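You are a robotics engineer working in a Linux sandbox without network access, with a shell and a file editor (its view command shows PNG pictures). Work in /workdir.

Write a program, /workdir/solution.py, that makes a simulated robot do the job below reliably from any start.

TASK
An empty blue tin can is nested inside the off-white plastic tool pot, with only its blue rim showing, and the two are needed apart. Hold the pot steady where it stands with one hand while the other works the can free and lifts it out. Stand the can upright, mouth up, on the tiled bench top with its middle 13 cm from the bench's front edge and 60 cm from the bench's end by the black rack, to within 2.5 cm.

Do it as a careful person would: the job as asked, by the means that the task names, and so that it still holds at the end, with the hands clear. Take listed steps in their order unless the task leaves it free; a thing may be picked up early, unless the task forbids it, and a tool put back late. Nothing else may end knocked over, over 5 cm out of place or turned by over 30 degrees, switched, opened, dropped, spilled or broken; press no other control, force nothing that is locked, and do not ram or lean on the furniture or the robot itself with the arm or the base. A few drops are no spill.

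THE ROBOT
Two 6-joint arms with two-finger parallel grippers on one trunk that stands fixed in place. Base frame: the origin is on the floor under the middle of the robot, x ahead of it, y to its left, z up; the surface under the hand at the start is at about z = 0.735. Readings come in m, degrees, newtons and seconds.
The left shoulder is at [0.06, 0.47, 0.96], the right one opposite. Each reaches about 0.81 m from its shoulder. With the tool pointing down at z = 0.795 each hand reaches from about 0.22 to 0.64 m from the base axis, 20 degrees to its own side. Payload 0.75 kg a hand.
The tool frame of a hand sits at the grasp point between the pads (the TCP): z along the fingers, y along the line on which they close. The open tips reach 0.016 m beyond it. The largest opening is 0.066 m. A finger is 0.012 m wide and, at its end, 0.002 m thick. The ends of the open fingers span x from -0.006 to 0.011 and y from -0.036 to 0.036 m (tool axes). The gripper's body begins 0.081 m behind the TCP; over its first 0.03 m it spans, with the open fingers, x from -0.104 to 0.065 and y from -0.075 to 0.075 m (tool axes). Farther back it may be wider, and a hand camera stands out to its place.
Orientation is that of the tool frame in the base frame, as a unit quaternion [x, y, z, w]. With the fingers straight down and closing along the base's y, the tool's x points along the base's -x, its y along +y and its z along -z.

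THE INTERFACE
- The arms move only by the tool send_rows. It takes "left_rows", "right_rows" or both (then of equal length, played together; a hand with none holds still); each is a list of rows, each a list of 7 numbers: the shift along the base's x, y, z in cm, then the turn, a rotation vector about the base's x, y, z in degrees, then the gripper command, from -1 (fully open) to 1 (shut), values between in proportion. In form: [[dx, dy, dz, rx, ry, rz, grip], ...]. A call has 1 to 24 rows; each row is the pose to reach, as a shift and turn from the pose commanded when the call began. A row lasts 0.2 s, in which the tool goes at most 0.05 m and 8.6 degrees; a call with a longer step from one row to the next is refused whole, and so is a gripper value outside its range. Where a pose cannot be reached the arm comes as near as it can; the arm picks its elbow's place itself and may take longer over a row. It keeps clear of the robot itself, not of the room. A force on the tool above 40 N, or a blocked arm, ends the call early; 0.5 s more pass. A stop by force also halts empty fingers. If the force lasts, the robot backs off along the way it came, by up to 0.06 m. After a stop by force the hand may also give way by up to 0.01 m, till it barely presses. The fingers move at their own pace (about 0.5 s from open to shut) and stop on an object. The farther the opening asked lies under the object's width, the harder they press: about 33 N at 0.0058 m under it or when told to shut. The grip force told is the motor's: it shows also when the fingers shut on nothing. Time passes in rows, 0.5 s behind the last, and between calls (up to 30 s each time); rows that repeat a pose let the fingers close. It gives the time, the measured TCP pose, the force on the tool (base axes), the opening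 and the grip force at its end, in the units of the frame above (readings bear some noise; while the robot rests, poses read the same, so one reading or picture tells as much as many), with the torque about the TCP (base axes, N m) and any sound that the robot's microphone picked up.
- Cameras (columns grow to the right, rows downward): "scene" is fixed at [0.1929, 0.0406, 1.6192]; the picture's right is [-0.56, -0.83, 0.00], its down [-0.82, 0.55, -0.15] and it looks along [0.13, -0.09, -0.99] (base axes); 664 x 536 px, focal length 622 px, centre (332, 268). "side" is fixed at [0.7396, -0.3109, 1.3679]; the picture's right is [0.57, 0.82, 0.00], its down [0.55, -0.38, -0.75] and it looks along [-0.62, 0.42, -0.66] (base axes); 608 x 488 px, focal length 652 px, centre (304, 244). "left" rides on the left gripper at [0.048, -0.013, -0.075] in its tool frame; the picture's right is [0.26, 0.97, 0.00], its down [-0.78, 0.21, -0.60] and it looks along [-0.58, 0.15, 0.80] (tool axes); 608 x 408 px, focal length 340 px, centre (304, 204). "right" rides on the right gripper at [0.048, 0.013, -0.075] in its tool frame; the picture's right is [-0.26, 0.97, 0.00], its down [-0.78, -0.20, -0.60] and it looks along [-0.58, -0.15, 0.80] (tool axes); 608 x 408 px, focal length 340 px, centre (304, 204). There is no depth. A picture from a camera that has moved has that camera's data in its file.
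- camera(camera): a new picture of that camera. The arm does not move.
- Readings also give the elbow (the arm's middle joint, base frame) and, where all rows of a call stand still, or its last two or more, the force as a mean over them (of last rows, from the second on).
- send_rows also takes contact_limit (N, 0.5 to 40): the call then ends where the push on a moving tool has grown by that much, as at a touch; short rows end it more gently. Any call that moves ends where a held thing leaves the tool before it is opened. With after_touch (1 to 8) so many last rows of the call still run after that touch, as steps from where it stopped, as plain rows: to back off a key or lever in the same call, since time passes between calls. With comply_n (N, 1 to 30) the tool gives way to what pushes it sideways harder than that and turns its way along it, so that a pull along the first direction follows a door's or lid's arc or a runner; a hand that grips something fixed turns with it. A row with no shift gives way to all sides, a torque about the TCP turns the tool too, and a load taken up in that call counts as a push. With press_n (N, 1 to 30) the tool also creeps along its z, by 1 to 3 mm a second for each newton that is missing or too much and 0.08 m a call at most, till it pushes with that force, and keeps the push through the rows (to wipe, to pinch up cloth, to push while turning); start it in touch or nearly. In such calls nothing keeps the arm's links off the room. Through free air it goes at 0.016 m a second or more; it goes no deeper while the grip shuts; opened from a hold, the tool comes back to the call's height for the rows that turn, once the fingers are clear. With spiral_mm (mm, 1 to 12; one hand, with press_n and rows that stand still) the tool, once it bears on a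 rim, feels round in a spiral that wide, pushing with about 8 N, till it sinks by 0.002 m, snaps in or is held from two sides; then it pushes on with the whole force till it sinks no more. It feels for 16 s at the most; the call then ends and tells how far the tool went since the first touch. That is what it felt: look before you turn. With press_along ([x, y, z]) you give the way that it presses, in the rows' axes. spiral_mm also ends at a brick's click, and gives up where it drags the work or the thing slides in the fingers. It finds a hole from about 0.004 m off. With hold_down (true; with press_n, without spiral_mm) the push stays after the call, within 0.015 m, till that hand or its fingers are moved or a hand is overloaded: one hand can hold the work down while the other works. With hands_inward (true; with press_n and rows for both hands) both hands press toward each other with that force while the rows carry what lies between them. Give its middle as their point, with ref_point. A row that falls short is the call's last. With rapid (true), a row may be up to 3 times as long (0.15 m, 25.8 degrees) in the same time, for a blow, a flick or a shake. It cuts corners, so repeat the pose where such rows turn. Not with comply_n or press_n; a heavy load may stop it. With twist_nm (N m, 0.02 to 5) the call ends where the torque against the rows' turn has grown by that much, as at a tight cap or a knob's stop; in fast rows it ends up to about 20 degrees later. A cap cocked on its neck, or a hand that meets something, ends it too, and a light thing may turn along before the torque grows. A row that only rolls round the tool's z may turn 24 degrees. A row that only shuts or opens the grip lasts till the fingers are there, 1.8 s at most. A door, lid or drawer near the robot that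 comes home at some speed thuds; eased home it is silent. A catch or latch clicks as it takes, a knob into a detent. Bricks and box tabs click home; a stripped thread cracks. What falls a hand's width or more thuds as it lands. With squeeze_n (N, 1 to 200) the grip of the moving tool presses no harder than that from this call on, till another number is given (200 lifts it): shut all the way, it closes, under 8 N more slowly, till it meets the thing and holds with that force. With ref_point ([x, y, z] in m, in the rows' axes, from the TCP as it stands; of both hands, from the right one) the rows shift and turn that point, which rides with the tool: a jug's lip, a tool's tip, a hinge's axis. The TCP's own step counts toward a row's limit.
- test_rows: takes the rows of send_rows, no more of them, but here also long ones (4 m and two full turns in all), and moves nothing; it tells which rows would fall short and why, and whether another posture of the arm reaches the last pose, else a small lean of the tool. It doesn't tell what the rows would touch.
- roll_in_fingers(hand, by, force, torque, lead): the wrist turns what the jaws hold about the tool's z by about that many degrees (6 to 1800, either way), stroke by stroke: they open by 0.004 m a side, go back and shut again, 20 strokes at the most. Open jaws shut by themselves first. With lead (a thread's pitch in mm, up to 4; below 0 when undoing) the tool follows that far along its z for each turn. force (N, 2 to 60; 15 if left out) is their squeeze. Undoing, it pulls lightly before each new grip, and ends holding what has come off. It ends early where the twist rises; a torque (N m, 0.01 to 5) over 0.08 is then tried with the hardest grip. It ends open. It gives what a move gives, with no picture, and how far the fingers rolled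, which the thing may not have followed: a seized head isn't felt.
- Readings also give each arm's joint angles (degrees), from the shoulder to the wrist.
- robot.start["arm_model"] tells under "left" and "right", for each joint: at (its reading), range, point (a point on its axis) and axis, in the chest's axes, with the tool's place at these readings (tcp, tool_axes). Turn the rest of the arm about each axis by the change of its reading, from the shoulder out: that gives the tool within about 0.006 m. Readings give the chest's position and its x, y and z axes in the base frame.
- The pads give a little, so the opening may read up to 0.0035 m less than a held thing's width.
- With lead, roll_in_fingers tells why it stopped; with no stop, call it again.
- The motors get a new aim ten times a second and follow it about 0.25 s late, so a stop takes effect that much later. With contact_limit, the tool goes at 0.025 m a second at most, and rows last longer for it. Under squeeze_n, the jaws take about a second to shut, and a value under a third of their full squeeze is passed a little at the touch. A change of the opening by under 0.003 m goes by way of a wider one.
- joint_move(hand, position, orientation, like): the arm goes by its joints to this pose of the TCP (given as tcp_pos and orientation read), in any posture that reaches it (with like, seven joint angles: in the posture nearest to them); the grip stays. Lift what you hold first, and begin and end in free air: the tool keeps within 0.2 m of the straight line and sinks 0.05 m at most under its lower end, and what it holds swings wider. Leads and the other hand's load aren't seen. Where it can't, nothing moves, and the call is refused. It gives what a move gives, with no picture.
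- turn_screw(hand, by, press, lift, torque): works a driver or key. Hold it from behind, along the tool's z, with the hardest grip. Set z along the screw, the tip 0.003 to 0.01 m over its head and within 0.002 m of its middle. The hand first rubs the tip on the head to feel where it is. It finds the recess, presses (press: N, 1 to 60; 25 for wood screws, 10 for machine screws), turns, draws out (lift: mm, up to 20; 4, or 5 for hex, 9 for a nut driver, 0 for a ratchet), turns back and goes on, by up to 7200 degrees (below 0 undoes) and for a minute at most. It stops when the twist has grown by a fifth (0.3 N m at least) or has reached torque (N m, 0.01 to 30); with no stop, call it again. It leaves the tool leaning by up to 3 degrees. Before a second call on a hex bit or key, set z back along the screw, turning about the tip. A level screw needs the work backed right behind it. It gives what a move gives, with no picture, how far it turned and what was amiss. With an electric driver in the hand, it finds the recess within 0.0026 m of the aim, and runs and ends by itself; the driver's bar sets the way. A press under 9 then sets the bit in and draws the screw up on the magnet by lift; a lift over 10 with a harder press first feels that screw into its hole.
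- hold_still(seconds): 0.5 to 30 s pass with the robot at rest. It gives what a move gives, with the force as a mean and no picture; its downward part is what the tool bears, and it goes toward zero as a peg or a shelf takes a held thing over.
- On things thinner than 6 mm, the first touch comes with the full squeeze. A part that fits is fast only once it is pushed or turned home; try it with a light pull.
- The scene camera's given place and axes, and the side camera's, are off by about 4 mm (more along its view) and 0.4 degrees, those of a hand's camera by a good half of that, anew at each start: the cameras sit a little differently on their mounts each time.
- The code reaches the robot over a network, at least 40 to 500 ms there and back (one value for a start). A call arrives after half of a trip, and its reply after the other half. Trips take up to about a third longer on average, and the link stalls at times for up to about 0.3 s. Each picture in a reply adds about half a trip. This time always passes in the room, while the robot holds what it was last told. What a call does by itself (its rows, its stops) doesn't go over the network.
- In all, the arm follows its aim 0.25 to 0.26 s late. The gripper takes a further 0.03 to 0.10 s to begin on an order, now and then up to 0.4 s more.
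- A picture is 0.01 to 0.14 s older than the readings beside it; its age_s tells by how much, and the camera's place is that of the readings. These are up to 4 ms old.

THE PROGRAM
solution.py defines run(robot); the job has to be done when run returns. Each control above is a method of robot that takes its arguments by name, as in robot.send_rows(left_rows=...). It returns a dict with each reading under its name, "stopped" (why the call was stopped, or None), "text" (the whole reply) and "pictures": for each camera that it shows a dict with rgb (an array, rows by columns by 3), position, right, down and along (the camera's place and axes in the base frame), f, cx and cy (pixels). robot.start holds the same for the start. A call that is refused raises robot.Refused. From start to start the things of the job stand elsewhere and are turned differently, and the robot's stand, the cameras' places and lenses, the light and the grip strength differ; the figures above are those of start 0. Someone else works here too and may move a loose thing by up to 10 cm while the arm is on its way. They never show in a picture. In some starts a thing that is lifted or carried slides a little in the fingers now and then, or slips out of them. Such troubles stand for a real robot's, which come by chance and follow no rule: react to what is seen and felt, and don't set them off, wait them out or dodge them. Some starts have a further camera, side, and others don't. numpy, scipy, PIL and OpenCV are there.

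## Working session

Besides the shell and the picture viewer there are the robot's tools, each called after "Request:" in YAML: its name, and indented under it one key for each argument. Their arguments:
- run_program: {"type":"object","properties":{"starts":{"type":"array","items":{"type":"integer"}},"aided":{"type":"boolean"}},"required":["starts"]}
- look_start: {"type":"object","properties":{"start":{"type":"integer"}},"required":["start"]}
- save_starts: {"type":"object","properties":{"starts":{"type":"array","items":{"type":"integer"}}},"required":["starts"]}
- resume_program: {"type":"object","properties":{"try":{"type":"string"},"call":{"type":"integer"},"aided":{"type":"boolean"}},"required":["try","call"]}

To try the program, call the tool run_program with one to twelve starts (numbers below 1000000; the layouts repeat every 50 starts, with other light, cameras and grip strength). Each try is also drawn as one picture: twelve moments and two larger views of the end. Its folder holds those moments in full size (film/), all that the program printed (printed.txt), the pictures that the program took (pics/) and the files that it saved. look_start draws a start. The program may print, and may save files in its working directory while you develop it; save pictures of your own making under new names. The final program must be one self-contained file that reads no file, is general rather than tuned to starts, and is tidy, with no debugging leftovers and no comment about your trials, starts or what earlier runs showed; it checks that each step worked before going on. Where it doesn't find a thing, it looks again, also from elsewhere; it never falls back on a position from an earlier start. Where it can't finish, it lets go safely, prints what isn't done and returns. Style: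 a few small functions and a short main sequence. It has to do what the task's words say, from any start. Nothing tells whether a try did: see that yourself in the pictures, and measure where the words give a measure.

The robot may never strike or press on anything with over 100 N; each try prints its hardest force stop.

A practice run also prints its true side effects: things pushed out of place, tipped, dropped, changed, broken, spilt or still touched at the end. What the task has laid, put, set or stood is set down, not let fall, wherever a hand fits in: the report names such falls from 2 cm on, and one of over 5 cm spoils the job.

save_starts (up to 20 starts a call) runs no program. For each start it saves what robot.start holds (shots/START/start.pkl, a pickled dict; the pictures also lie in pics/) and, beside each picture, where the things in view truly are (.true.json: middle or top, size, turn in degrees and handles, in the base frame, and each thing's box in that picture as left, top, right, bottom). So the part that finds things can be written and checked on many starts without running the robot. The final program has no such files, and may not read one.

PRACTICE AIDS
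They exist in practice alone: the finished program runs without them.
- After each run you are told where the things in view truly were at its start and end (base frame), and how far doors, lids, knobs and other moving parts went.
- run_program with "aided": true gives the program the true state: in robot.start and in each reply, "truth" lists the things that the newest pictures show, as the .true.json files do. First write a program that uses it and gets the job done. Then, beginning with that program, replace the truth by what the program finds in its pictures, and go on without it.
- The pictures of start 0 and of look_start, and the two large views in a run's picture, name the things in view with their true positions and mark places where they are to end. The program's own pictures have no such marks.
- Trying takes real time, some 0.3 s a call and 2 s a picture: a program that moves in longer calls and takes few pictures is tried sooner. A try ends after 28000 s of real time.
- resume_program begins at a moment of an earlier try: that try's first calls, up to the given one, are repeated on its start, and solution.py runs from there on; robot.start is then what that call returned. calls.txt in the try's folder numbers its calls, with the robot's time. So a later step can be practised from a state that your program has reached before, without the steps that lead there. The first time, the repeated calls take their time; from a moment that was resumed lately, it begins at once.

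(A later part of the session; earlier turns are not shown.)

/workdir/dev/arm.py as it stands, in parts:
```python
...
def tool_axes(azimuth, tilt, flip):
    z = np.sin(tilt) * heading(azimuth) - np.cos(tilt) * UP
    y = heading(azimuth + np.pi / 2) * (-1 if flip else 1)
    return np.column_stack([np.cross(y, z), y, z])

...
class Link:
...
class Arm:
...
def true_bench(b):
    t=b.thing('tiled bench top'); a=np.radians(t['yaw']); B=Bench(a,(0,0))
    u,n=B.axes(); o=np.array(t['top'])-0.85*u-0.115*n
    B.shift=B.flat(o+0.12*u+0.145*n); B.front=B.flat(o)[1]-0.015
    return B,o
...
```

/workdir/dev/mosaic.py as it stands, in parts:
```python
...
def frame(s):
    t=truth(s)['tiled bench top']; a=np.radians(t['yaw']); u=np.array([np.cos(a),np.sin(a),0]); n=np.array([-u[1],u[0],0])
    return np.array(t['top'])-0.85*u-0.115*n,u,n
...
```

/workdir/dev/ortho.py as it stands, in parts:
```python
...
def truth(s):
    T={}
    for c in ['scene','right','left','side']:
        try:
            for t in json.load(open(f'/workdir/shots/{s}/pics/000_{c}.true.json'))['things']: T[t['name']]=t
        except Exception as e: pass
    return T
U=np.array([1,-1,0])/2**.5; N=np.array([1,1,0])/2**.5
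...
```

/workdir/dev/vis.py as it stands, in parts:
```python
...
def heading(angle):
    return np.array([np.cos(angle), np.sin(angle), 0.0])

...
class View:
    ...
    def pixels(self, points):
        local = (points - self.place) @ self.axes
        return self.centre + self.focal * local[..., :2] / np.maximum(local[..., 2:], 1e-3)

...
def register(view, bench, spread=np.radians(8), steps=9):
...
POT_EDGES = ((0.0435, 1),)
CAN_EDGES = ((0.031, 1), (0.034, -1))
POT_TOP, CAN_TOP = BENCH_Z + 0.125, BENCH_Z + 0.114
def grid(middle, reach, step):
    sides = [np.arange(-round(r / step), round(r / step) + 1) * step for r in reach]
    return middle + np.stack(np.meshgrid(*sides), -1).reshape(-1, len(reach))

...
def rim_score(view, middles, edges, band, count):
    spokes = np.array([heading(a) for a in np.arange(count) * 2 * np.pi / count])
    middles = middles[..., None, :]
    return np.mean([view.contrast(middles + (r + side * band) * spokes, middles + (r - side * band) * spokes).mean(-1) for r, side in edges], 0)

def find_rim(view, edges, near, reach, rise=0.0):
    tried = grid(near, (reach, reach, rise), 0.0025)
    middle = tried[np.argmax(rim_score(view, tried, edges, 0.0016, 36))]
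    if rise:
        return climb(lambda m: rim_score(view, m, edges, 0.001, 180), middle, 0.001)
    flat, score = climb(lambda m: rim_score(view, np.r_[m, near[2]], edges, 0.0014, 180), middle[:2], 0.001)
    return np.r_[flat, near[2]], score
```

```bash
cd /workdir && cat runs/009_start0/printed.txt | head -80; cat dev/ortho.py dev/mosaic.py dev/t1.py | head -120; cat shots/0/pics/*scene*.true.json | head -80; nproc
```

```text
      way [-1. -1.  1. -1.  1. -1.] dq [-25.9 -23.2  19.    0.    3.  -25.7] miss [-0.54 -1.88  0.05  0.32  0.66 -0.41] mid [ 0.54  0.68  0.25 -0.32 -0.66  0.41]
[[ 67.  30.   0.  93. -89.  27. -74.]
 [ 67.  30.   0.  93.  91. -27. 106.]]
2 jump t 5.8 [ 0.3738 -0.0501  0.9314] q [67.4, 29.5, 0.0, 93.2, -88.4, 26.6, -74.3] F [0.3, -2.4, 3.8] gap 0.066 0.1 | pot [0.438, -0.099, 0.798] yaw -45.0 tilt 0; can [0.442, -0.103, 0.794] yaw -45.0 tilt 0;
  reg [1.2 0.2 3. ] [15.4 17.5 -4.2] (np.float64(0.9910516563474489), 22127)
      way [ 1.  1. -1. -1. -1.  1.] dq [ 1.7  1.9 -0.8 -2.2 -1.6  1. ] miss [ 0.08  0.5   0.48  0.33 -0.13 -0.32] mid [-0.08 -1.7  -0.18 -0.33  0.13  0.32]
    err [ 2.9 -1.4 10. ] [-1.  -0.5  0.3]
      way [-1. -1. -1.  0.  1.  0.] dq [-0.2 -1.1 -0.7  0.4  0.7 -0.2] miss [-0.03 -0.49 -0.19  0.36  0.56 -0.22] mid [-0.06 -1.21  0.02 -0.33 -0.43  0.32]
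    err [-2.7 -1.3 -6.9] [ 0.5  0.4 -0.7]
      way [ 1.  1.  1. -1. -1.  1.] dq [ 0.4  0.9  0.9 -1.2 -0.9  0.9] miss [ 0.28  0.35  0.75 -0.84 -0.37  0.68] mid [-0.33 -1.56 -0.74  0.5  -0.06 -0.36]
    err [ 5.  -0.2  8.6] [-0.8 -0.5  0.6]
      way [-1. -1. -1.  1.  1. -1.] dq [-1.  -0.9 -1.2  1.2  0.1 -1. ] miss [-0.65 -0.47 -0.61  0.9  -0.19 -0.69] mid [ 0.32 -1.09 -0.13 -0.4   0.13  0.33]
    err [-7.  -1.4 -8.1] [ 0.8  0.2 -0.6]
  reg [1.2 0.3 3. ] [16.6 16.5 -3.7] (np.float64(0.9904268675455116), 19116)
      way [ 1.  1. -1. -1.  1.  1.] dq [  0.7   8.9   0.  -16.4   0.9  17.7] miss [ 0.54  0.5   0.25 -0.5   0.04  0.63] mid [-0.22 -1.59 -0.38  0.1   0.08 -0.3 ]
    err [6.6 2.1 5.8] [-0.3 -0.4  0.6]
      way [-1. -1. -1.  1.  1. -1.] dq [-1.  -0.8 -0.3  0.7  0.4 -0.8] miss [-0.42 -0.36 -0.13  0.4   0.24 -0.3 ] mid [ 0.19 -1.23 -0.25 -0.3  -0.16 -0.  ]
    err [-4.9 -2.4 -3.7] [ 0.3  0.2 -0.8]
      way [ 1.  1.  0. -1. -1.  1.] dq [ 0.8  0.8 -0.1 -0.6 -0.5  0.3] miss [ 0.4   0.5  -0.16 -0.25 -0.16  0.13] mid [-0.21 -1.73 -0.25 -0.05  0.01 -0.13]
    err [4.2 2.9 3.5] [-0.3 -0.   0.6]
      way [-1. -1.  1.  1.  0.  0.] dq [-0.9 -0.7  0.2  0.4 -0.4  0.1] miss [-0.46 -0.23 -0.01  0.15 -0.44  0.16] mid [ 0.26 -1.5  -0.23 -0.2   0.01 -0.13]
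    err [-3.7 -1.8 -1.4] [ 0.4 -0.4 -0.3]
  reg [0.5 0.  3.3] [21.1 21.   0.4] (np.float64(0.9857480814725059), 17331)
      way [ 1.  1. -1. -1.  1.  1.] dq [ 1.2  6.8 -2.7 -5.9  1.4  6.1] miss [ 0.37  0.12  0.11 -0.4  -0.07  0.28] mid [-0.11 -1.62 -0.34  0.2   0.08 -0.41]
    err [3.7 1.8 1.4] [-0.2 -0.1  0.6]
      way [-1. -1.  0.  1.  1.  1.] dq [-0.7 -0.5 -0.2  1.1  0.3 -0.6] miss [-0.38 -0.39 -0.19  0.97  0.12 -0.67] mid [ 0.27 -1.23 -0.34 -0.77 -0.05  0.27]
    err [-4.1 -1.1 -4.8] [ 0.4  0.1 -0.8]
      way [ 1.  1.  1. -1. -1.  1.] dq [ 0.7  1.1  0.  -1.1 -0.7  0.5] miss [ 0.4   0.71 -0.18 -0.26 -0.54  0.02] mid [-0.13 -1.94 -0.16 -0.51  0.49  0.24]
    err [4.8 1.7 7.3] [-0.6 -0.4  0.8]
      way [-1. -1.  1.  1.  1. -1.] dq [-0.6 -1.2  0.3  0.5  0.8 -0.2] miss [-0.28 -0.51  0.18  0.16  0.32 -0.11] mid [ 0.15 -1.43 -0.34 -0.66  0.17  0.36]
    err [-3.3 -2.1 -4.7] [ 0.3  0.2 -0.5]
  reg [-1.   6.3  0.3] [27.6 32.  23.4] (np.float64(0.7256095002307918), 23831)
18 near t 28.4 [ 0.3952 -0.0471  0.8512] q [68.5, 44.7, 0.0, 88.6, -111.5, 27.1, -50.5] F [6.4, -15.7, -12.1] gap 0.066 0.1 | pot [0.438, -0.099, 0.798] yaw -45.0 tilt 0; can [0.442, -0.103, 0.794] yaw -45.0 tilt 0;
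      way [ 1.  1. -1.  1.  1. -1.] dq [ 3.3  8.7 -8.3  2.3  8.3 -3.5] miss [ 0.34  0.38 -0.35 -0.25  0.15  0.33] mid [-0.19 -1.81  0.01 -0.41  0.02  0.02]
    err [3.  3.  1.6] [0.1 0.1 0.2]
      way [-1. -1.  1. -1. -1.  1.] dq [-0.8 -0.7  0.8 -0.2 -0.7 -0.2] miss [-0.39 -0.2   0.2   0.02 -0.46 -0.37] mid [ 0.19 -1.61 -0.19 -0.43  0.49  0.39]
    err [-2.8 -1.8 -0.9] [-0.2 -0.2  0.1]
      way [ 1.  1. -1.  1.  1.  1.] dq [ 0.7  0.5 -0.2 -0.5  0.8  1. ] miss [ 0.27  0.18  0.07 -0.57  0.25  0.79] mid [-0.08 -1.79 -0.26  0.15  0.23 -0.4 ]
    err [2.4 0.9 1.1] [0.2 0.1 0.1]
      way [-1. -1.  0.  1. -1. -1.] dq [-0.5 -0.3 -0.6  1.2 -0.1 -1.6] miss [-0.24 -0.13 -0.55  0.76  0.15 -0.96] mid [ 0.16 -1.66 -0.26 -0.61  0.08  0.57]
    err [-3.2  0.5 -3.7] [ 0.1  0.3 -0.5]
  reg [-9.7 12.9  4.7] [44.2 38.6 39.4] (np.float64(0.875796586972328), 23381)
23 near t 37.0 [ 0.4133 -0.0601  0.8431] q [71.2, 52.9, 0.0, 80.3, -108.7, 35.4, -54.8] F [0.5, -3.2, -10.8] gap 0.066 0.0 | pot [0.441, -0.103, 0.798] yaw -45.0 tilt 0; can [0.444, -0.106, 0.794] yaw -45.0 tilt 0;
      way [ 1.  1. -1.  1.  1. -1.] dq [  2.3   3.5  -3.7   1.8   2.  -12.2] miss [ 0.23 -0.39 -0.11 -0.3  -0.1   0.3 ] mid [-0.07 -1.27 -0.15 -0.31  0.18  0.26]
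    err [ 2.3  3.8 -5.1] [0.7 0.3 0.3]
      way [-1.  1.  1.  1.  1. -1.] dq [0.  0.  0.1 0.2 0.5 0.4] miss [ 0.24 -0.34 -0.07 -0.16  0.37  0.69] mid [-0.31 -0.93 -0.13 -0.14 -0.23 -0.43]
    err [ 1.3  2.2 -5.8] [ 0.9  0.1 -0.3]
      way [-1.  1.  0.  1. -1. -1.] dq [ 0.  -0.1  0.   0.1 -0.2  0. ] miss [ 0.2  -0.58  0.06 -0.19  0.01  0.78] mid [-0.45 -0.36 -0.13  0.04 -0.17 -1.21]
    err [ 1.1  2.1 -5.3] [ 0.9 -0.1 -0.2]
      way [-1.  1.  0.  1.  1. -1.] dq [0.  0.  0.  0.  0.1 0.1] miss [ 0.12 -0.51  0.07 -0.15  0.03  0.84] mid [-0.57  0.15 -0.13  0.19 -0.2  -2.04]
    err [ 1.   1.9 -5.4] [ 1.  -0.1 -0.3]
  reg [12.3 -3.2  6.5] [15.8 -0.7 12.9] (np.float64(0.8411016047333248), 23493)
28 touch t 46.4 [ 0.3705 -0.1121  0.8024] q [73.5, 56.3, 0.0, 76.7, -106.6, 37.8, -66.5] F [-1.9, -5.2, 18.5] gap 0.066 0.0 | pot [0.442, -0.111, 0.798] yaw -40.0 tilt 0; can [0.445, -0.114, 0.794] yaw -40.0 tilt 0;
31 shut t 53.3 [ 0.3713 -0.1111  0.8021] q [73.5, 56.4, 0.0, 76.7, -106.0, 37.9, -66.9] F [-1.6, -7.0, 17.3] gap 0.0 26.0 | pot [0.442, -0.111, 0.798] yaw -40.0 tilt 0; can [0.445, -0.114, 0.794] yaw -40.0 tilt 0;
32 shut t 54.7 [ 0.3713 -0.1112  0.8021] q [73.5, 56.4, 0.0, 76.7, -106.1, 37.9, -66.9] F [-1.7, -7.1, 16.9] gap 0.0 25.8 | pot [0.442, -0.111, 0.798] yaw -40.0 tilt 0; can [0.445, -0.114, 0.794] yaw -40.0 tilt 0;
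33 shut t 60.5 [ 0.3712 -0.1112  0.8022] q [73.5, 56.4, 0.0, 76.7, -106.1, 37.9, -66.9] F [-1.2, -6.0, 17.7] gap 0.0 25.4 | pot [0.442, -0.111, 0.798] yaw -40.0 tilt 0; can [0.445, -0.114, 0.794] yaw -40.0 tilt 0;
  reg [ 0.8 -0.1  3.5] [  1.3 -57.4  -2.8] (np.float64(0.9920849822953551), 9602)
      way [-1. -1.  1. -1. -1.  1.] dq [-12.  -18.8  30.9 -31.4  -9.5  38.3] miss [-0.81  1.24  0.2   0.42 -0.47 -2.25] mid [ 0.24 -1.09 -0.33 -0.23  0.27  0.2 ]
    err [-3.  -8.9 15.9] [-2.9 -0.3  0.3]
      way [ 1. -1. -1. -1.  1.  1.] dq [ 1.2 -1.3 -0.6 -0.2  0.6  2. ] miss [ 0.41 -0.01 -0.29 -0.12  0.08  0.04] mid [-0.17 -1.09 -0.04 -0.1   0.19  0.16]
    err [ 2.4  4.  -2.5] [0.2 0.3 0.3]
      way [-1.  0.  1. -1.  0.  1.] dq [-0.6 -0.1  1.  -0.7  0.5  1. ] miss [-0.13 -0.15  0.64 -0.3   0.54  0.57] mid [-0.03 -1.09 -0.68  0.2   0.19 -0.41]
    err [-1.3 -3.9  0.6] [ 0.2  0.1 -0.3]
      way [ 1.  1. -1.  1. -1. -1.] dq [ 0.5  0.8 -1.2  1.6 -0.5 -1.6] miss [ 0.21  0.66 -0.5   0.72  0.08 -0.51] mid [-0.24 -1.75 -0.18 -0.52  0.11  0.1 ]
    err [0.7 1.8 3.9] [-0.3 -0.1 -0.2]
39 drag t 75.7 [ 0.3806 -0.059   0.8196] q [62.6, 37.0, 0.0, 106.8, -136.8, 29.0, -27.2] F [-6.3, 13.3, 6.1] gap 0.0 25.9 | pot [0.442, -0.111, 0.798] yaw -40.0 tilt 0; can [0.445, -0.114, 0.794] yaw -40.0 tilt 0;
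  reg [2.  1.2 4.9] [23.1 14.2 10.5] (np.float64(0.9783321683961503), 18599)
import sys, pickle, numpy as np, cv2, json
def proj(p,P):
    d=np.asarray(P)-p['position']; z=d@p['along']
    return np.stack([p['cx']+p['f']*(d@p['right'])/z, p['cy']+p['f']*(d@p['down'])/z],-1),z
def truth(s):
    T={}
    for c in ['scene','right','left','side']:
        try:
            for t in json.load(open(f'/workdir/shots/{s}/pics/000_{c}.true.json'))['things']: T[t['name']]=t
        except Exception as e: pass
    return T
U=np.array([1,-1,0])/2**.5; N=np.array([1,1,0])/2**.5
def ortho(p,o,z=0.735,ur=(-0.7,1.0),nr=(-0.2,0.9),res=0.002):
    u=np.arange(*ur,res); n=np.arange(nr[1],nr[0],-res)
    P=o+u[None,:,None]*U+n[:,None,None]*N; P[...,2]=z
    q,d=proj(p,P); q[d<0]=-1
    im=cv2.remap(p['rgb'],q[...,0].astype('f4')-.5,q[...,1].astype('f4')-.5,cv2.INTER_LINEAR)
    for a in np.arange(-1,1.1,0.1):
        x=int(round((a-ur[0])/res)); y=int(round((nr[1]-a)/res))
        cv2.line(im,(x,0),(x,8),(0,255,255)); cv2.putText(im,f'{a:.1f}',(x-10,22),0,0.35,(0,255,255))
        cv2.line(im,(0,y),(8,y),(0,255,255)); cv2.putText(im,f'{a:.1f}',(10,y+3),0,0.35,(0,255,255))
    return im
if __name__=='__main__':
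    ims=[]
    for a in sys.argv[1:]:
        s,c=a.split(':'); st=pickle.load(open(f'shots/{s}/start.pkl','rb'))
        o=np.array(truth(s)['tiled bench top']['top'])-0.85*U-0.115*N
        ims.append(ortho(st['pictures'][c],o))
    cv2.imwrite('dev/ortho.png',np.vstack([np.hstack(ims[i:i+2]) for i in range(0,len(ims),2)])[:,:,::-1])
import sys,os; sys.path.insert(0,'dev')
from ortho import *
def frame(s):
    t=truth(s)['tiled bench top']; a=np.radians(t['yaw']); u=np.array([np.cos(a),np.sin(a),0]); n=np.array([-u[1],u[0],0])
    return np.array(t['top'])-0.85*u-0.115*n,u,n
if __name__=='__main__':
    res=0.001; u=np.arange(-0.5,1.0,res); n=np.arange(1.0,-0.1,-res); st=[]
    for s in range(50):
        o,U,N=frame(s); P=o+u[None,:,None]*U+n[:,None,None]*N
        S=pickle.load(open(f'shots/{s}/start.pkl','rb'))
        for c in ('scene','side'):
            p=S['pictures'][c]; q,d=proj(p,P); q[d<0]=-5
            im=cv2.remap(p['rgb'],q[...,0].astype('f4')-.5,q[...,1].astype('f4')-.5,cv2.INTER_LINEAR)
            st.append(im)
    st=np.array(st); ok=st.max(-1)>0
    m=(st.sum(0,dtype='f4')/np.maximum(ok.sum(0),1)[...,None]).astype('u1')
    np.save('dev/mosaic.npy',m)
    for a in np.arange(-1,1.1,0.1):
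        x=int(round((a+0.5)/res)); y=int(round((1.0-a)/res))
        cv2.line(m,(x,0),(x,1100),(0,255,255)); cv2.putText(m,f'{a:.1f}',(x+2,22),0,0.45,(0,255,255))
        cv2.line(m,(0,y),(1500,y),(0,255,255)); cv2.putText(m,f'{a:.1f}',(10,y-3),0,0.45,(0,255,255))
    cv2.imwrite('dev/a.png',m[:,:,::-1])
import sys,time; sys.path.insert(0,'dev')
from vis import *
from mosaic import frame, pickle, truth
np.set_printoptions(precision=1,suppress=True,linewidth=200)
for s in range(int(sys.argv[1]),int(sys.argv[2])):
    S=pickle.load(open(f'shots/{s}/start.pkl','rb')); o,U,N=frame(s)
    t=time.time(); b=find_bench(View(S['pictures']['scene'])); t=time.time()-t
    g=o+0.2*U+0.115*N
    out=f'{s} yaw {np.degrees(b.yaw):.1f} front {1000*(b.flat(g)[1]-b.front):.0f} q {b.quality:.2f} t {t:.1f}'
    for c in ('left','right'):
        v=View(S['pictures'][c]); t=time.time(); ch=register(v,b)
        if ch is not None: out+=f' | {c} {np.degrees(ch[:3])} {ch[3:]*1000} q {v.quality[0]:.2f} {v.quality[1]} t {time.time()-t:.1f}'
    print(out,flush=True)
{"time_s": 0.0, "things": [{"name": "white tool pot", "centre": [0.438, -0.099, 0.798], "size": [0.094, 0.092, 0.125], "yaw": -45.0, "tilt": 0, "foot_top_z": [0.735, 0.86], "box": [276, 109, 349, 202]}, {"name": "blue tool can", "centre": [0.442, -0.103, 0.794], "size": [0.068, 0.068, 0.11], "yaw": -45.0, "tilt": 0, "foot_top_z": [0.739, 0.849], "box": [287, 118, 339, 177]}, {"name": "tiled bench top", "top": [0.813, -0.389, 0.735], "size": [1.7, 0.23], "yaw": -45.0}, {"name": "green carrier bag", "centre": [0.581, 0.209, 0.762], "corners": [[0.763, 0.158, 0.771], [0.529, 0.389, 0.768], [0.4, 0.26, 0.773], [0.632, 0.026, 0.768]], "top_z": 0.809, "box": [0, 55, 167, 349]}, {"name": "brown scrap board", "centre": [0.58, 0.24, 0.746], "size":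 [0.085, 0.12, 0.018], "yaw": -70.0, "tilt": 0, "foot_top_z": [0.737, 0.754], "box": [15, 178, 76, 250]}, {"name": "yellow scrap board", "centre": [0.651, 0.195, 0.758], "size": [0.04, 0.085, 0.008], "yaw": -13.0, "tilt": 0, "foot_top_z": [0.754, 0.762], "box": [31, 140, 92, 184]}, {"name": "key scrap board", "centre": [0.651, 0.163, 0.746], "size": [0.05, 0.11, 0.018], "yaw": -35.0, "tilt": 0, "foot_top_z": [0.737, 0.754], "box": [50, 135, 86, 170]}]}2
```

View /workdir/start0/pics/000_scene.png

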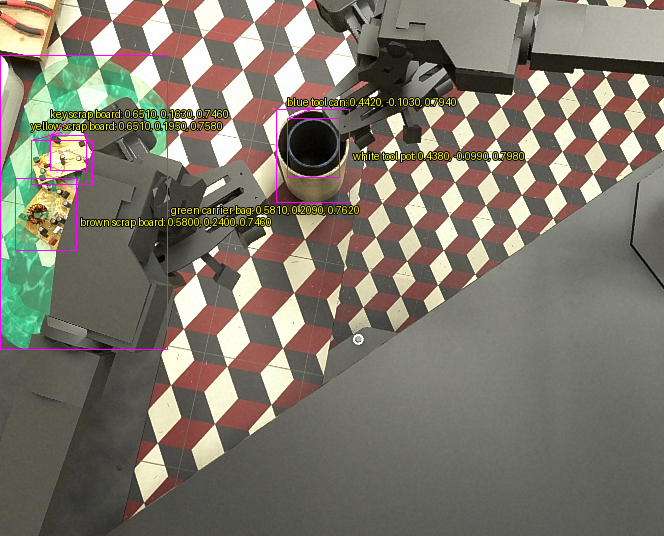

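View /workdir/runs/009_start0/film.png

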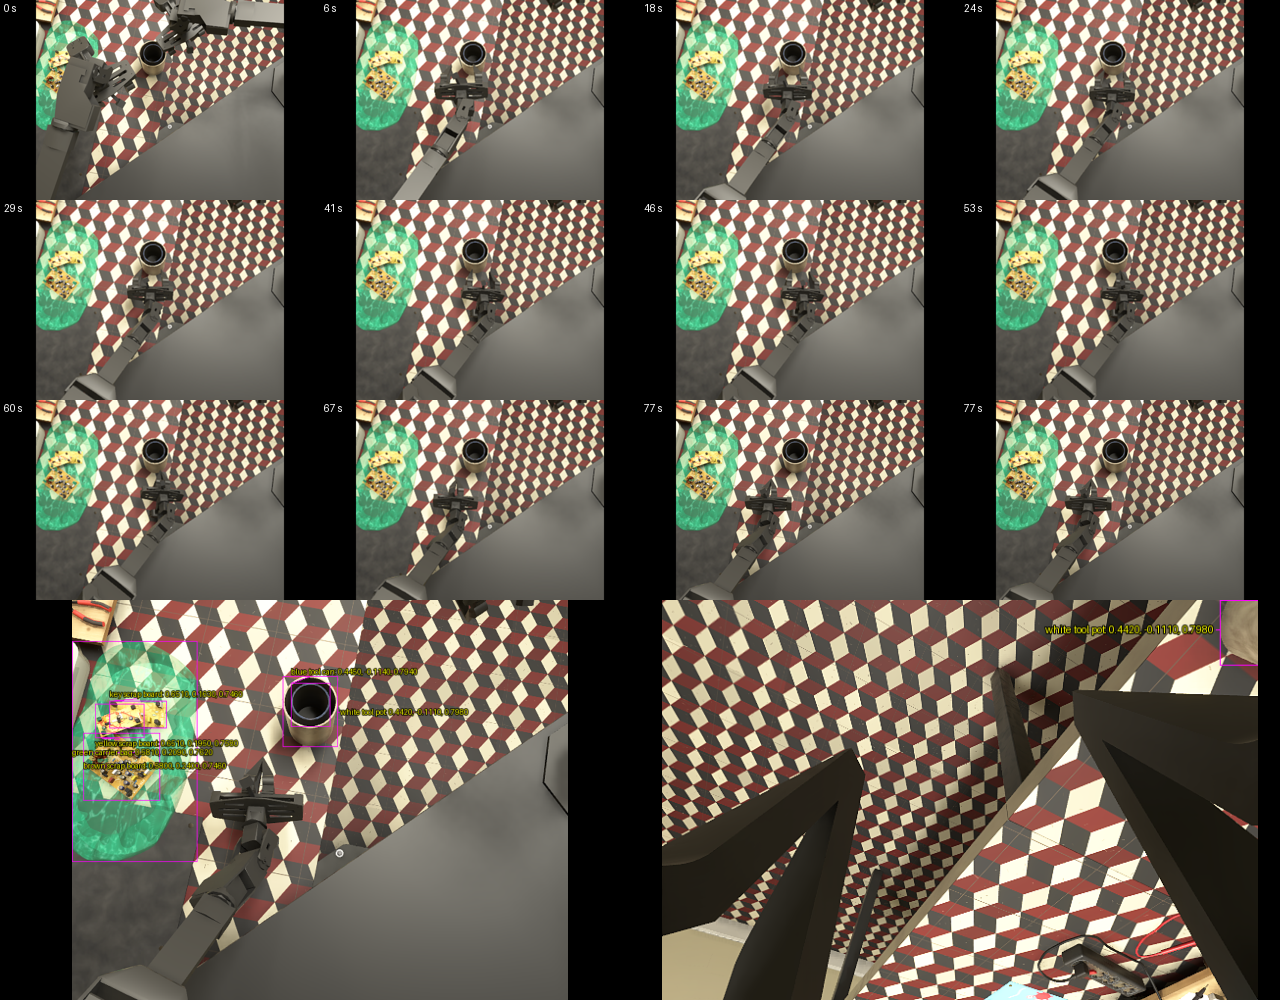

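```bash
cd /workdir && cat > dev/t6.py <<'EOF'
import sys,pickle,time; sys.path.insert(0,'dev')
exec(open('dev/vis.py').read())
from mosaic import frame, truth
np.set_printoptions(precision=1,suppress=True,linewidth=200)
ims=[]
for s in range(50):
    S=pickle.load(open(f'shots/{s}/start.pkl','rb')); T=truth(s)
    v=View(S['pictures']['scene']); pot=np.array(T['white tool pot']['centre']); pot[2]=POT_TOP
    t=time.time()
    G=grid(np.array([0.45,-0.15,POT_TOP]),(0.3,0.4,0),0.004)
    sc=rim_score(v,G,POT_EDGES,0.002,24); k=np.argmax(sc)
    m,q=find_rim(v,POT_EDGES,G[k],0.005)
    far=np.linalg.norm(G-G[k],axis=1)>0.03
    print(s,(m-pot)*1000,round(q,2),round(sc[k],2),'second',round(sc[far].max(),2),round(time.time()-t,1))
    c=v.pixels(pot).round().astype(int); im=np.pad(S['pictures']['scene']['rgb'],((60,60),(60,60),(0,0)))[c[1]:c[1]+120,c[0]:c[0]+120]
    ims.append(cv2.resize(im,(160,160)))
cv2.imwrite('dev/a.png',np.vstack([np.hstack(ims[i:i+10]) for i in range(0,50,10)])[:,:,::-1])
EOF
python3 dev/t6.py
```

```text
0 [-1.2  5.3  0. ] 0.82 0.83 second 0.37 0.1
1 [-0.4  6.2  0. ] 0.89 0.92 second 0.3 0.1
2 [-4.4 -5.7  0. ] 0.98 0.99 second 0.3 0.1
3 [-2.4 -2.3  0. ] 0.98 0.99 second 0.35 0.1
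4 [-2.8 -2.6  0. ] 0.98 0.99 second 0.36 0.1
5 [-5.4  1.3  0. ] 0.92 0.85 second 0.33 0.1
6 [4.2 6.8 0. ] 0.98 0.99 second 0.34 0.1
7 [ 1.8 -4.7  0. ] 0.98 0.92 second 0.32 0.1
8 [-8.1  1.2  0. ] 0.97 0.97 second 0.43 0.1
9 [4.1 3.7 0. ] 0.97 0.96 second 0.46 0.1
10 [1.4 3.  0. ] 0.98 0.91 second 0.37 0.1
11 [ 2.9 -5.7  0. ] 0.98 0.8 second 0.32 0.1
12 [-2.8  4.6  0. ] 0.98 0.97 second 0.35 0.1
13 [0.1 2.5 0. ] 0.82 0.65 second 0.41 0.1
14 [3.8 5.  0. ] 0.98 0.99 second 0.32 0.1
15 [ 0.3 -5.7  0. ] 0.98 0.99 second 0.36 0.1
16 [-2.3  0.6  0. ] 0.97 0.98 second 0.35 0.1
17 [-0.4  8.3  0. ] 0.97 0.89 second 0.36 0.1
18 [-0.8  1.3  0. ] 0.99 0.99 second 0.31 0.1
19 [-1.5 -2.1  0. ] 0.99 0.99 second 0.35 0.1
20 [ 7.6 -0.5  0. ] 0.98 0.98 second 0.35 0.1
21 [ 0.9 -3.6  0. ] 0.98 0.7 second 0.38 0.1
22 [ 4.5 -4.7  0. ] 0.99 0.97 second 0.36 0.1
23 [-0.9  6.1  0. ] 0.99 0.99 second 0.3 0.1
24 [ 2.8 -3.2  0. ] 0.99 0.89 second 0.39 0.1
25 [3.7 5.2 0. ] 0.99 0.99 second 0.39 0.1
26 [-0.9  2.   0. ] 0.96 0.9 second 0.31 0.1
27 [ 6.5 -4.1  0. ] 0.98 0.99 second 0.35 0.1
28 [-5.3 -0.1  0. ] 0.99 0.97 second 0.36 0.1
29 [1.4 1.9 0. ] 1.0 0.89 second 0.35 0.1
30 [ 4.2 -0.5  0. ] 0.99 0.99 second 0.34 0.1
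31 [0.2 3.5 0. ] 0.99 0.98 second 0.38 0.1
32 [-3.4 -2.7  0. ] 0.96 0.98 second 0.34 0.1
33 [7.5 5.2 0. ] 0.99 0.95 second 0.34 0.1
34 [ 1.2 -6.4  0. ] 0.95 0.94 second 0.33 0.1
35 [-5.5  3.2  0. ] 0.98 0.92 second 0.33 0.1
36 [ 0.7 -2.2  0. ] 0.98 0.98 second 0.33 0.1
37 [-3.6  2.5  0. ] 0.97 0.99 second 0.32 0.1
38 [ 0.9 -2.9  0. ] 0.98 0.88 second 0.41 0.1
39 [2.9 2.4 0. ] 0.98 0.74 second 0.33 0.1
40 [-3.4 -1.5  0. ] 0.99 0.94 second 0.39 0.1
41 [-2.2 13.6  0. ] 0.98 0.98 second 0.34 0.1
42 [  5.2 -14.7   0. ] 0.94 0.82 second 0.38 0.1
43 [-5.4  6.1  0. ] 0.98 0.75 second 0.38 0.1
44 [-3.9 -2.5  0. ] 0.96 0.95 second 0.33 0.1
45 [2.9 2.4 0. ] 0.98 0.99 second 0.36 0.1
46 [1.9 7.1 0. ] 0.98 0.98 second 0.3 0.1
47 [-2.9 -1.9  0. ] 0.99 0.99 second 0.3 0.1
48 [-7.8  3.6  0. ] 0.99 0.9 second 0.35 0.1
49 [-1.2  3.6  0. ] 0.99 0.68 second 0.36 0.1
```

View /workdir/dev/a.png

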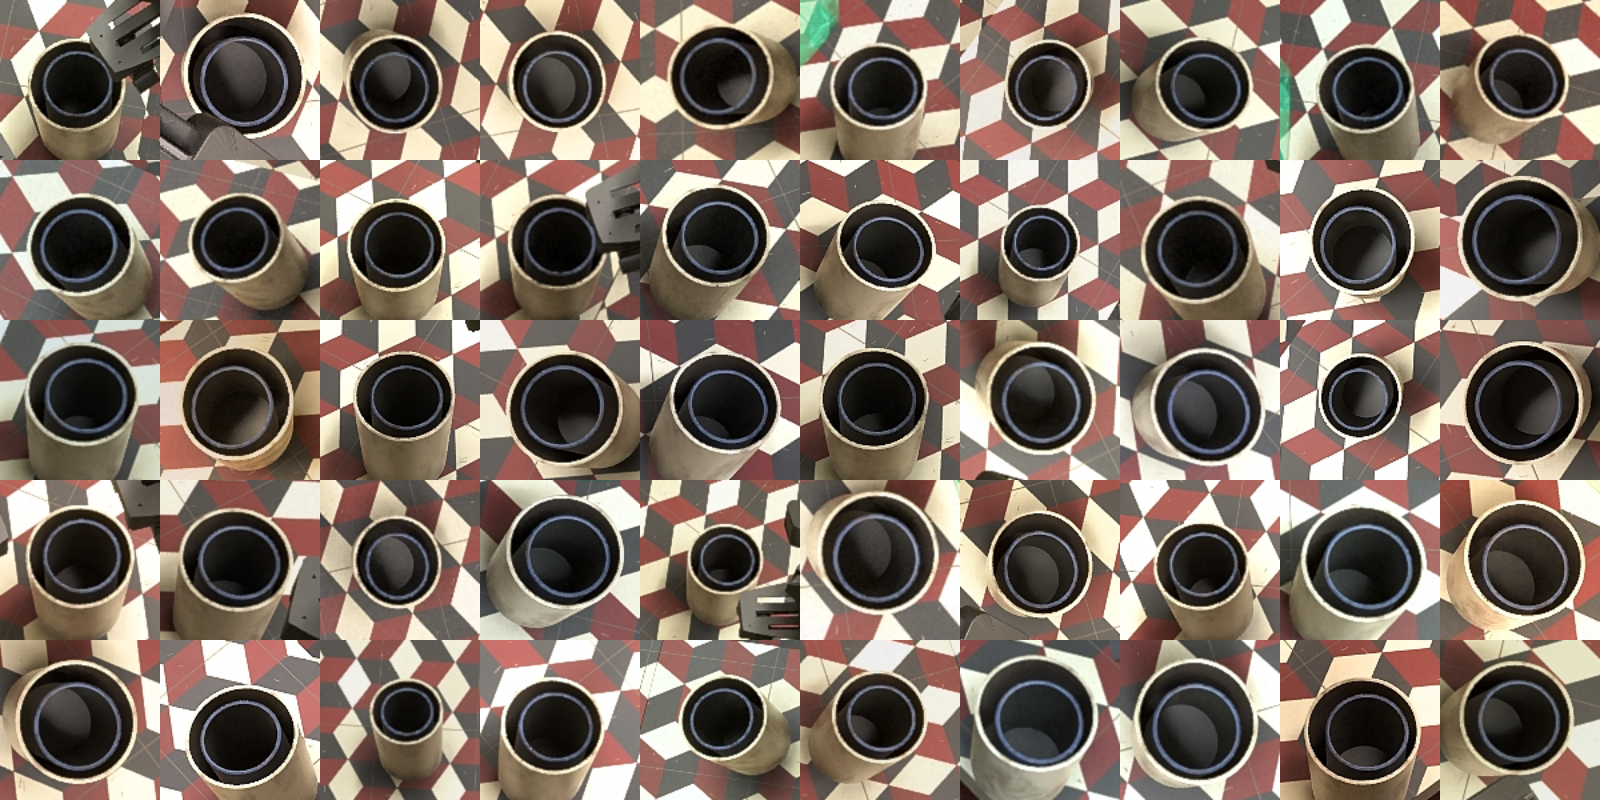

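```bash
cd /workdir && ls runs/*/ && cat > dev/t7.py <<'EOF'
import sys,pickle,time,glob,json; sys.path.insert(0,'dev')
exec(open('dev/vis.py').read()); exec(open('dev/arm.py').read())
np.set_printoptions(precision=1,suppress=True,linewidth=200)
ims=[]
class F: pass
for d in sys.argv[1:]:
    LOG=pickle.load(open(d+'/log.pkl','rb'))
    for i,(name,arg,rep) in enumerate(LOG):
        if name!='camera' or arg['camera'] not in('left','right'): continue
        T={t['name']:t for t in rep['truth']}
        if 'tiled bench top' not in T or 'blue tool can' not in T: continue
        f=F(); f.thing=lambda n:T[n]; B,o=true_bench(f)
        v=View(rep['pictures'][arg['camera']]); ch=register(v,B)
        pot=np.array(T['white tool pot']['centre']); pot[2]=T['white tool pot']['foot_top_z'][1]
        can=np.array(T['blue tool can']['centre']); can[2]=T['blue tool can']['foot_top_z'][1]
        t=time.time()
        m,q=find_rim(v,POT_EDGES,pot+[0.004,0.003,0.003],0.02,0.01); c,qc=find_rim(v,CAN_EDGES,m-[0,0,0.011],0.012,0.005)
        print(d,i,arg['camera'],'q %.2f'%v.quality[0],'h %.3f'%(v.place[2]-0.86),'pot',(m-pot)*1000,round(q,2),'can',(c-can)*1000,round(qc,2),round(time.time()-t,2))
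        im=rep['pictures'][arg['camera']]['rgb'].copy()
        for mid,r in((m,0.0435),(c,0.031),(c,0.034)):
            for a in np.arange(60)*np.pi/30: cv2.circle(im,tuple(v.pixels(mid+r*heading(a)).round().astype(int)),1,(0,255,0),-1)
        ims.append(cv2.resize(im,(456,306)))
ims=ims[:16]
while len(ims)%4: ims.append(ims[0]*0)
cv2.imwrite('dev/a.png',np.vstack([np.hstack(ims[i:i+4]) for i in range(0,len(ims),4)])[:,:,::-1])
EOF
python3 dev/t7.py runs/009_start0 runs/008_start0
```

```text
runs/002_start1/:
pics

runs/005_start46/:
pics

runs/006_start0/:
calls.txt
film
film.png
log.pkl
pics
printed.txt
solution.py

runs/007_start1/:
calls.txt
film
film.png
log.pkl
pics
printed.txt
solution.py

runs/008_start0/:
calls.txt
film
film.png
log.pkl
pics
printed.txt
solution.py

runs/009_start0/:
calls.txt
film
film.png
log.pkl
pics
printed.txt
solution.py
runs/009_start0 2 left q 0.99 h 0.146 pot [-2.1 -0.4 -1.9] 0.92 can [-2.3 -0.6 -2.6] 0.97 0.07
runs/009_start0 7 left q 0.99 h 0.150 pot [-1.6 -1.  -1.7] 0.99 can [-1.7 -1.  -2.5] 0.97 0.06
runs/009_start0 12 left q 0.99 h 0.086 pot [-0.6  2.4  0.8] 0.65 can [-0.6  2.4  0.5] 0.82 0.06
runs/009_start0 17 left q 0.73 h 0.070 pot [ 13.3 -12.5   7.4] 0.17 can [12.6 -7.4  8.2] 0.16 0.07
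runs/009_start0 22 left q 0.88 h 0.058 pot [-15.6  -3.7  -6.3] 0.11 can [-25.4  -5.6  -1.5] 0.07 0.05
runs/009_start0 27 left q 0.84 h 0.018 pot [-16.2  21.7  -7.1] 0.04 can [-12.2  33.9  -4.8] 0.05 0.05
runs/009_start0 33 left q 0.99 h 0.002 pot [-16. -17.  -7.] 0.0 can [-31.5 -26.5 -12. ] 0.0 0.03
runs/009_start0 39 left q 0.98 h 0.052 pot [-16.7  20.7  -3.6] 0.01 can [-27.3  32.3  -1.1] 0.03 0.04
```

View /workdir/dev/a.png

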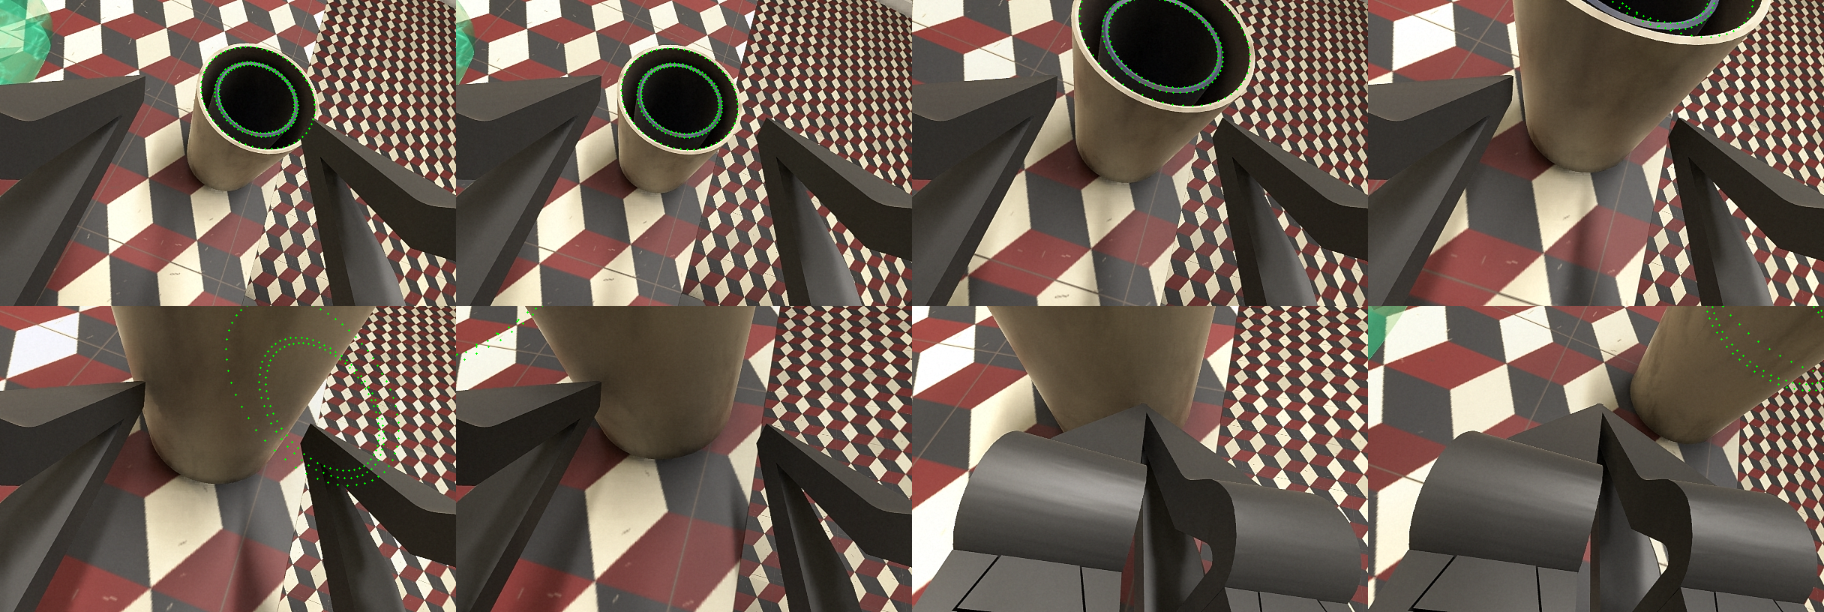

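```bash
cd /workdir && cat > dev/t8.py <<'EOF'
import sys,pickle; sys.path.insert(0,'dev')
exec(open('dev/vis.py').read()); exec(open('dev/arm.py').read())
from mosaic import frame, truth
rows=[]
for s in range(50):
    S=pickle.load(open(f'shots/{s}/start.pkl','rb')); T=truth(s); o,U,N=frame(s)
    class Rb: start=S
    b=Link(Rb); R=Arm(b,'right'); L=Arm(b,'left')
    can=np.array(T['blue tool can']['centre']); goal=o+0.2*U+0.115*N
    def need(p,z,off=0):
        p=np.r_[p[:2],z]; az=np.arctan2(*(p-R.pivots[1])[1::-1])+np.radians(off)
        for t in range(0,70):
            if np.linalg.norm(p-0.2*tool_axes(az,np.radians(t),False)[:,2]-R.pivots[1])<0.596: return t
    d=lambda p,A:np.linalg.norm((p-A.pivots[1])[:2])
    az=lambda p,A:np.degrees(np.arctan2(*(p-A.pivots[1])[1::-1]))
    rows.append((need(can,0.975),s,need(can,0.85),need(goal,0.88),need(can,0.975,20),round(d(can,R),3),round(d(can,L),3),round(az(can,R)),round(az(can,L)),round(az(goal,R)),round(np.degrees(np.arctan2(U[1],U[0])))))
for r in sorted(rows): print(r)
print(np.degrees(R.limits))
EOF
python3 dev/t8.py | sed 's/np.float64//g'
```

```text
(0, 0, 0, 9, 0, (0.53), (0.689), 44, -56, 62, -45)
(0, 2, 0, 0, 0, (0.546), (0.806), 31, -55, 63, -45)
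(0, 11, 0, 0, 0, (0.551), (0.827), 29, -54, 63, -45)
(0, 12, 0, 0, 0, (0.531), (0.649), 48, -57, 63, -45)
(0, 14, 0, 1, 0, (0.531), (0.709), 42, -56, 68, -45)
(0, 16, 0, 0, 0, (0.55), (0.82), 30, -54, 63, -45)
(0, 19, 0, 27, 0, (0.547), (0.636), 49, -56, 64, -45)
(0, 22, 0, 0, 0, (0.531), (0.706), 42, -56, 58, -45)
(0, 26, 0, 0, 0, (0.541), (0.786), 33, -55, 63, -45)
(0, 30, 0, 0, 0, (0.531), (0.636), 50, -57, 63, -45)
(0, 40, 0, 0, 0, (0.531), (0.699), 43, -56, 58, -45)
(0, 43, 0, 0, 0, (0.534), (0.742), 38, -55, 63, -45)
(0, 46, 0, 23, 0, (0.46), (0.61), 57, -66, 59, -90)
(0, 48, 0, 23, 0, (0.46), (0.61), 57, -66, 59, -90)
(3, 13, 0, 23, 3, (0.566), (0.682), 44, -53, 60, -45)
(6, 1, 0, 27, 6, (0.575), (0.632), 49, -53, 64, -45)
(7, 5, 0, 0, 8, (0.58), (0.68), 44, -52, 63, -45)
(7, 17, 0, 14, 8, (0.58), (0.694), 43, -52, 66, -45)
(7, 20, 0, 9, 8, (0.58), (0.648), 47, -53, 62, -45)
(8, 21, 0, 9, 9, (0.583), (0.732), 39, -52, 62, -45)
(8, 24, 0, 14, 8, (0.581), (0.696), 42, -52, 66, -45)
(8, 25, 0, 9, 8, (0.582), (0.624), 50, -53, 62, -45)
(8, 31, 0, 23, 8, (0.582), (0.68), 44, -52, 60, -45)
(9, 47, 0, 6, 10, (0.588), (0.764), 36, -51, 57, -45)
(9, 49, 0, 6, 10, (0.587), (0.764), 36, -51, 57, -45)
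(10, 34, 0, 14, 10, (0.589), (0.767), 35, -51, 66, -45)
(10, 37, 1, 0, 11, (0.591), (0.679), 44, -51, 63, -45)
(10, 42, 1, 14, 11, (0.591), (0.784), 34, -51, 66, -45)
(11, 36, 2, 9, 12, (0.594), (0.798), 32, -51, 62, -45)
(12, 15, 3, 9, 13, (0.597), (0.811), 31, -51, 62, -45)
(16, 6, 7, 9, 17, (0.611), (0.861), 27, -51, 62, -45)
(16, 27, 7, 6, 17, (0.611), (0.862), 27, -51, 57, -45)
(18, 10, 9, 6, 19, (0.619), (0.886), 24, -50, 57, -45)
(19, 23, 11, 6, 21, (0.624), (0.726), 39, -48, 57, -45)
(20, 9, 11, 6, 21, (0.627), (0.906), 23, -50, 57, -45)
(21, 38, 12, 20, 22, (0.63), (0.639), 47, -48, 56, -45)
(21, 41, 13, 23, 23, (0.632), (0.719), 40, -48, 60, -45)
(21, 45, 13, 6, 23, (0.632), (0.919), 22, -50, 57, -45)
(22, 32, 13, 6, 23, (0.633), (0.922), 21, -50, 57, -45)
(24, 4, 16, 23, 26, (0.643), (0.795), 33, -48, 60, -45)
(25, 28, 17, 27, 27, (0.645), (0.806), 32, -47, 64, -45)
(26, 3, 18, 23, 28, (0.649), (0.823), 31, -47, 60, -45)
(26, 7, 17, 23, 27, (0.648), (0.816), 32, -47, 60, -45)
(26, 18, 17, 9, 27, (0.648), (0.675), 44, -46, 62, -45)
(27, 8, 19, 9, 29, (0.653), (0.675), 44, -46, 62, -45)
(30, 44, 22, 23, 32, (0.664), (0.874), 27, -47, 60, -45)
(31, 29, 23, 20, 34, (0.669), (0.724), 40, -45, 56, -45)
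(33, 39, 25, 27, 35, (0.675), (0.625), 48, -44, 64, -45)
(40, 35, 32, 23, 43, (0.698), (0.676), 44, -42, 60, -45)
(42, 33, 35, 27, 45, (0.705), (0.626), 48, -41, 64, -45)
[[-175. -104.    0.    2. -175. -105. -175.]
 [ 175.   70.    0.  178.  175.  126.  175.]]
```

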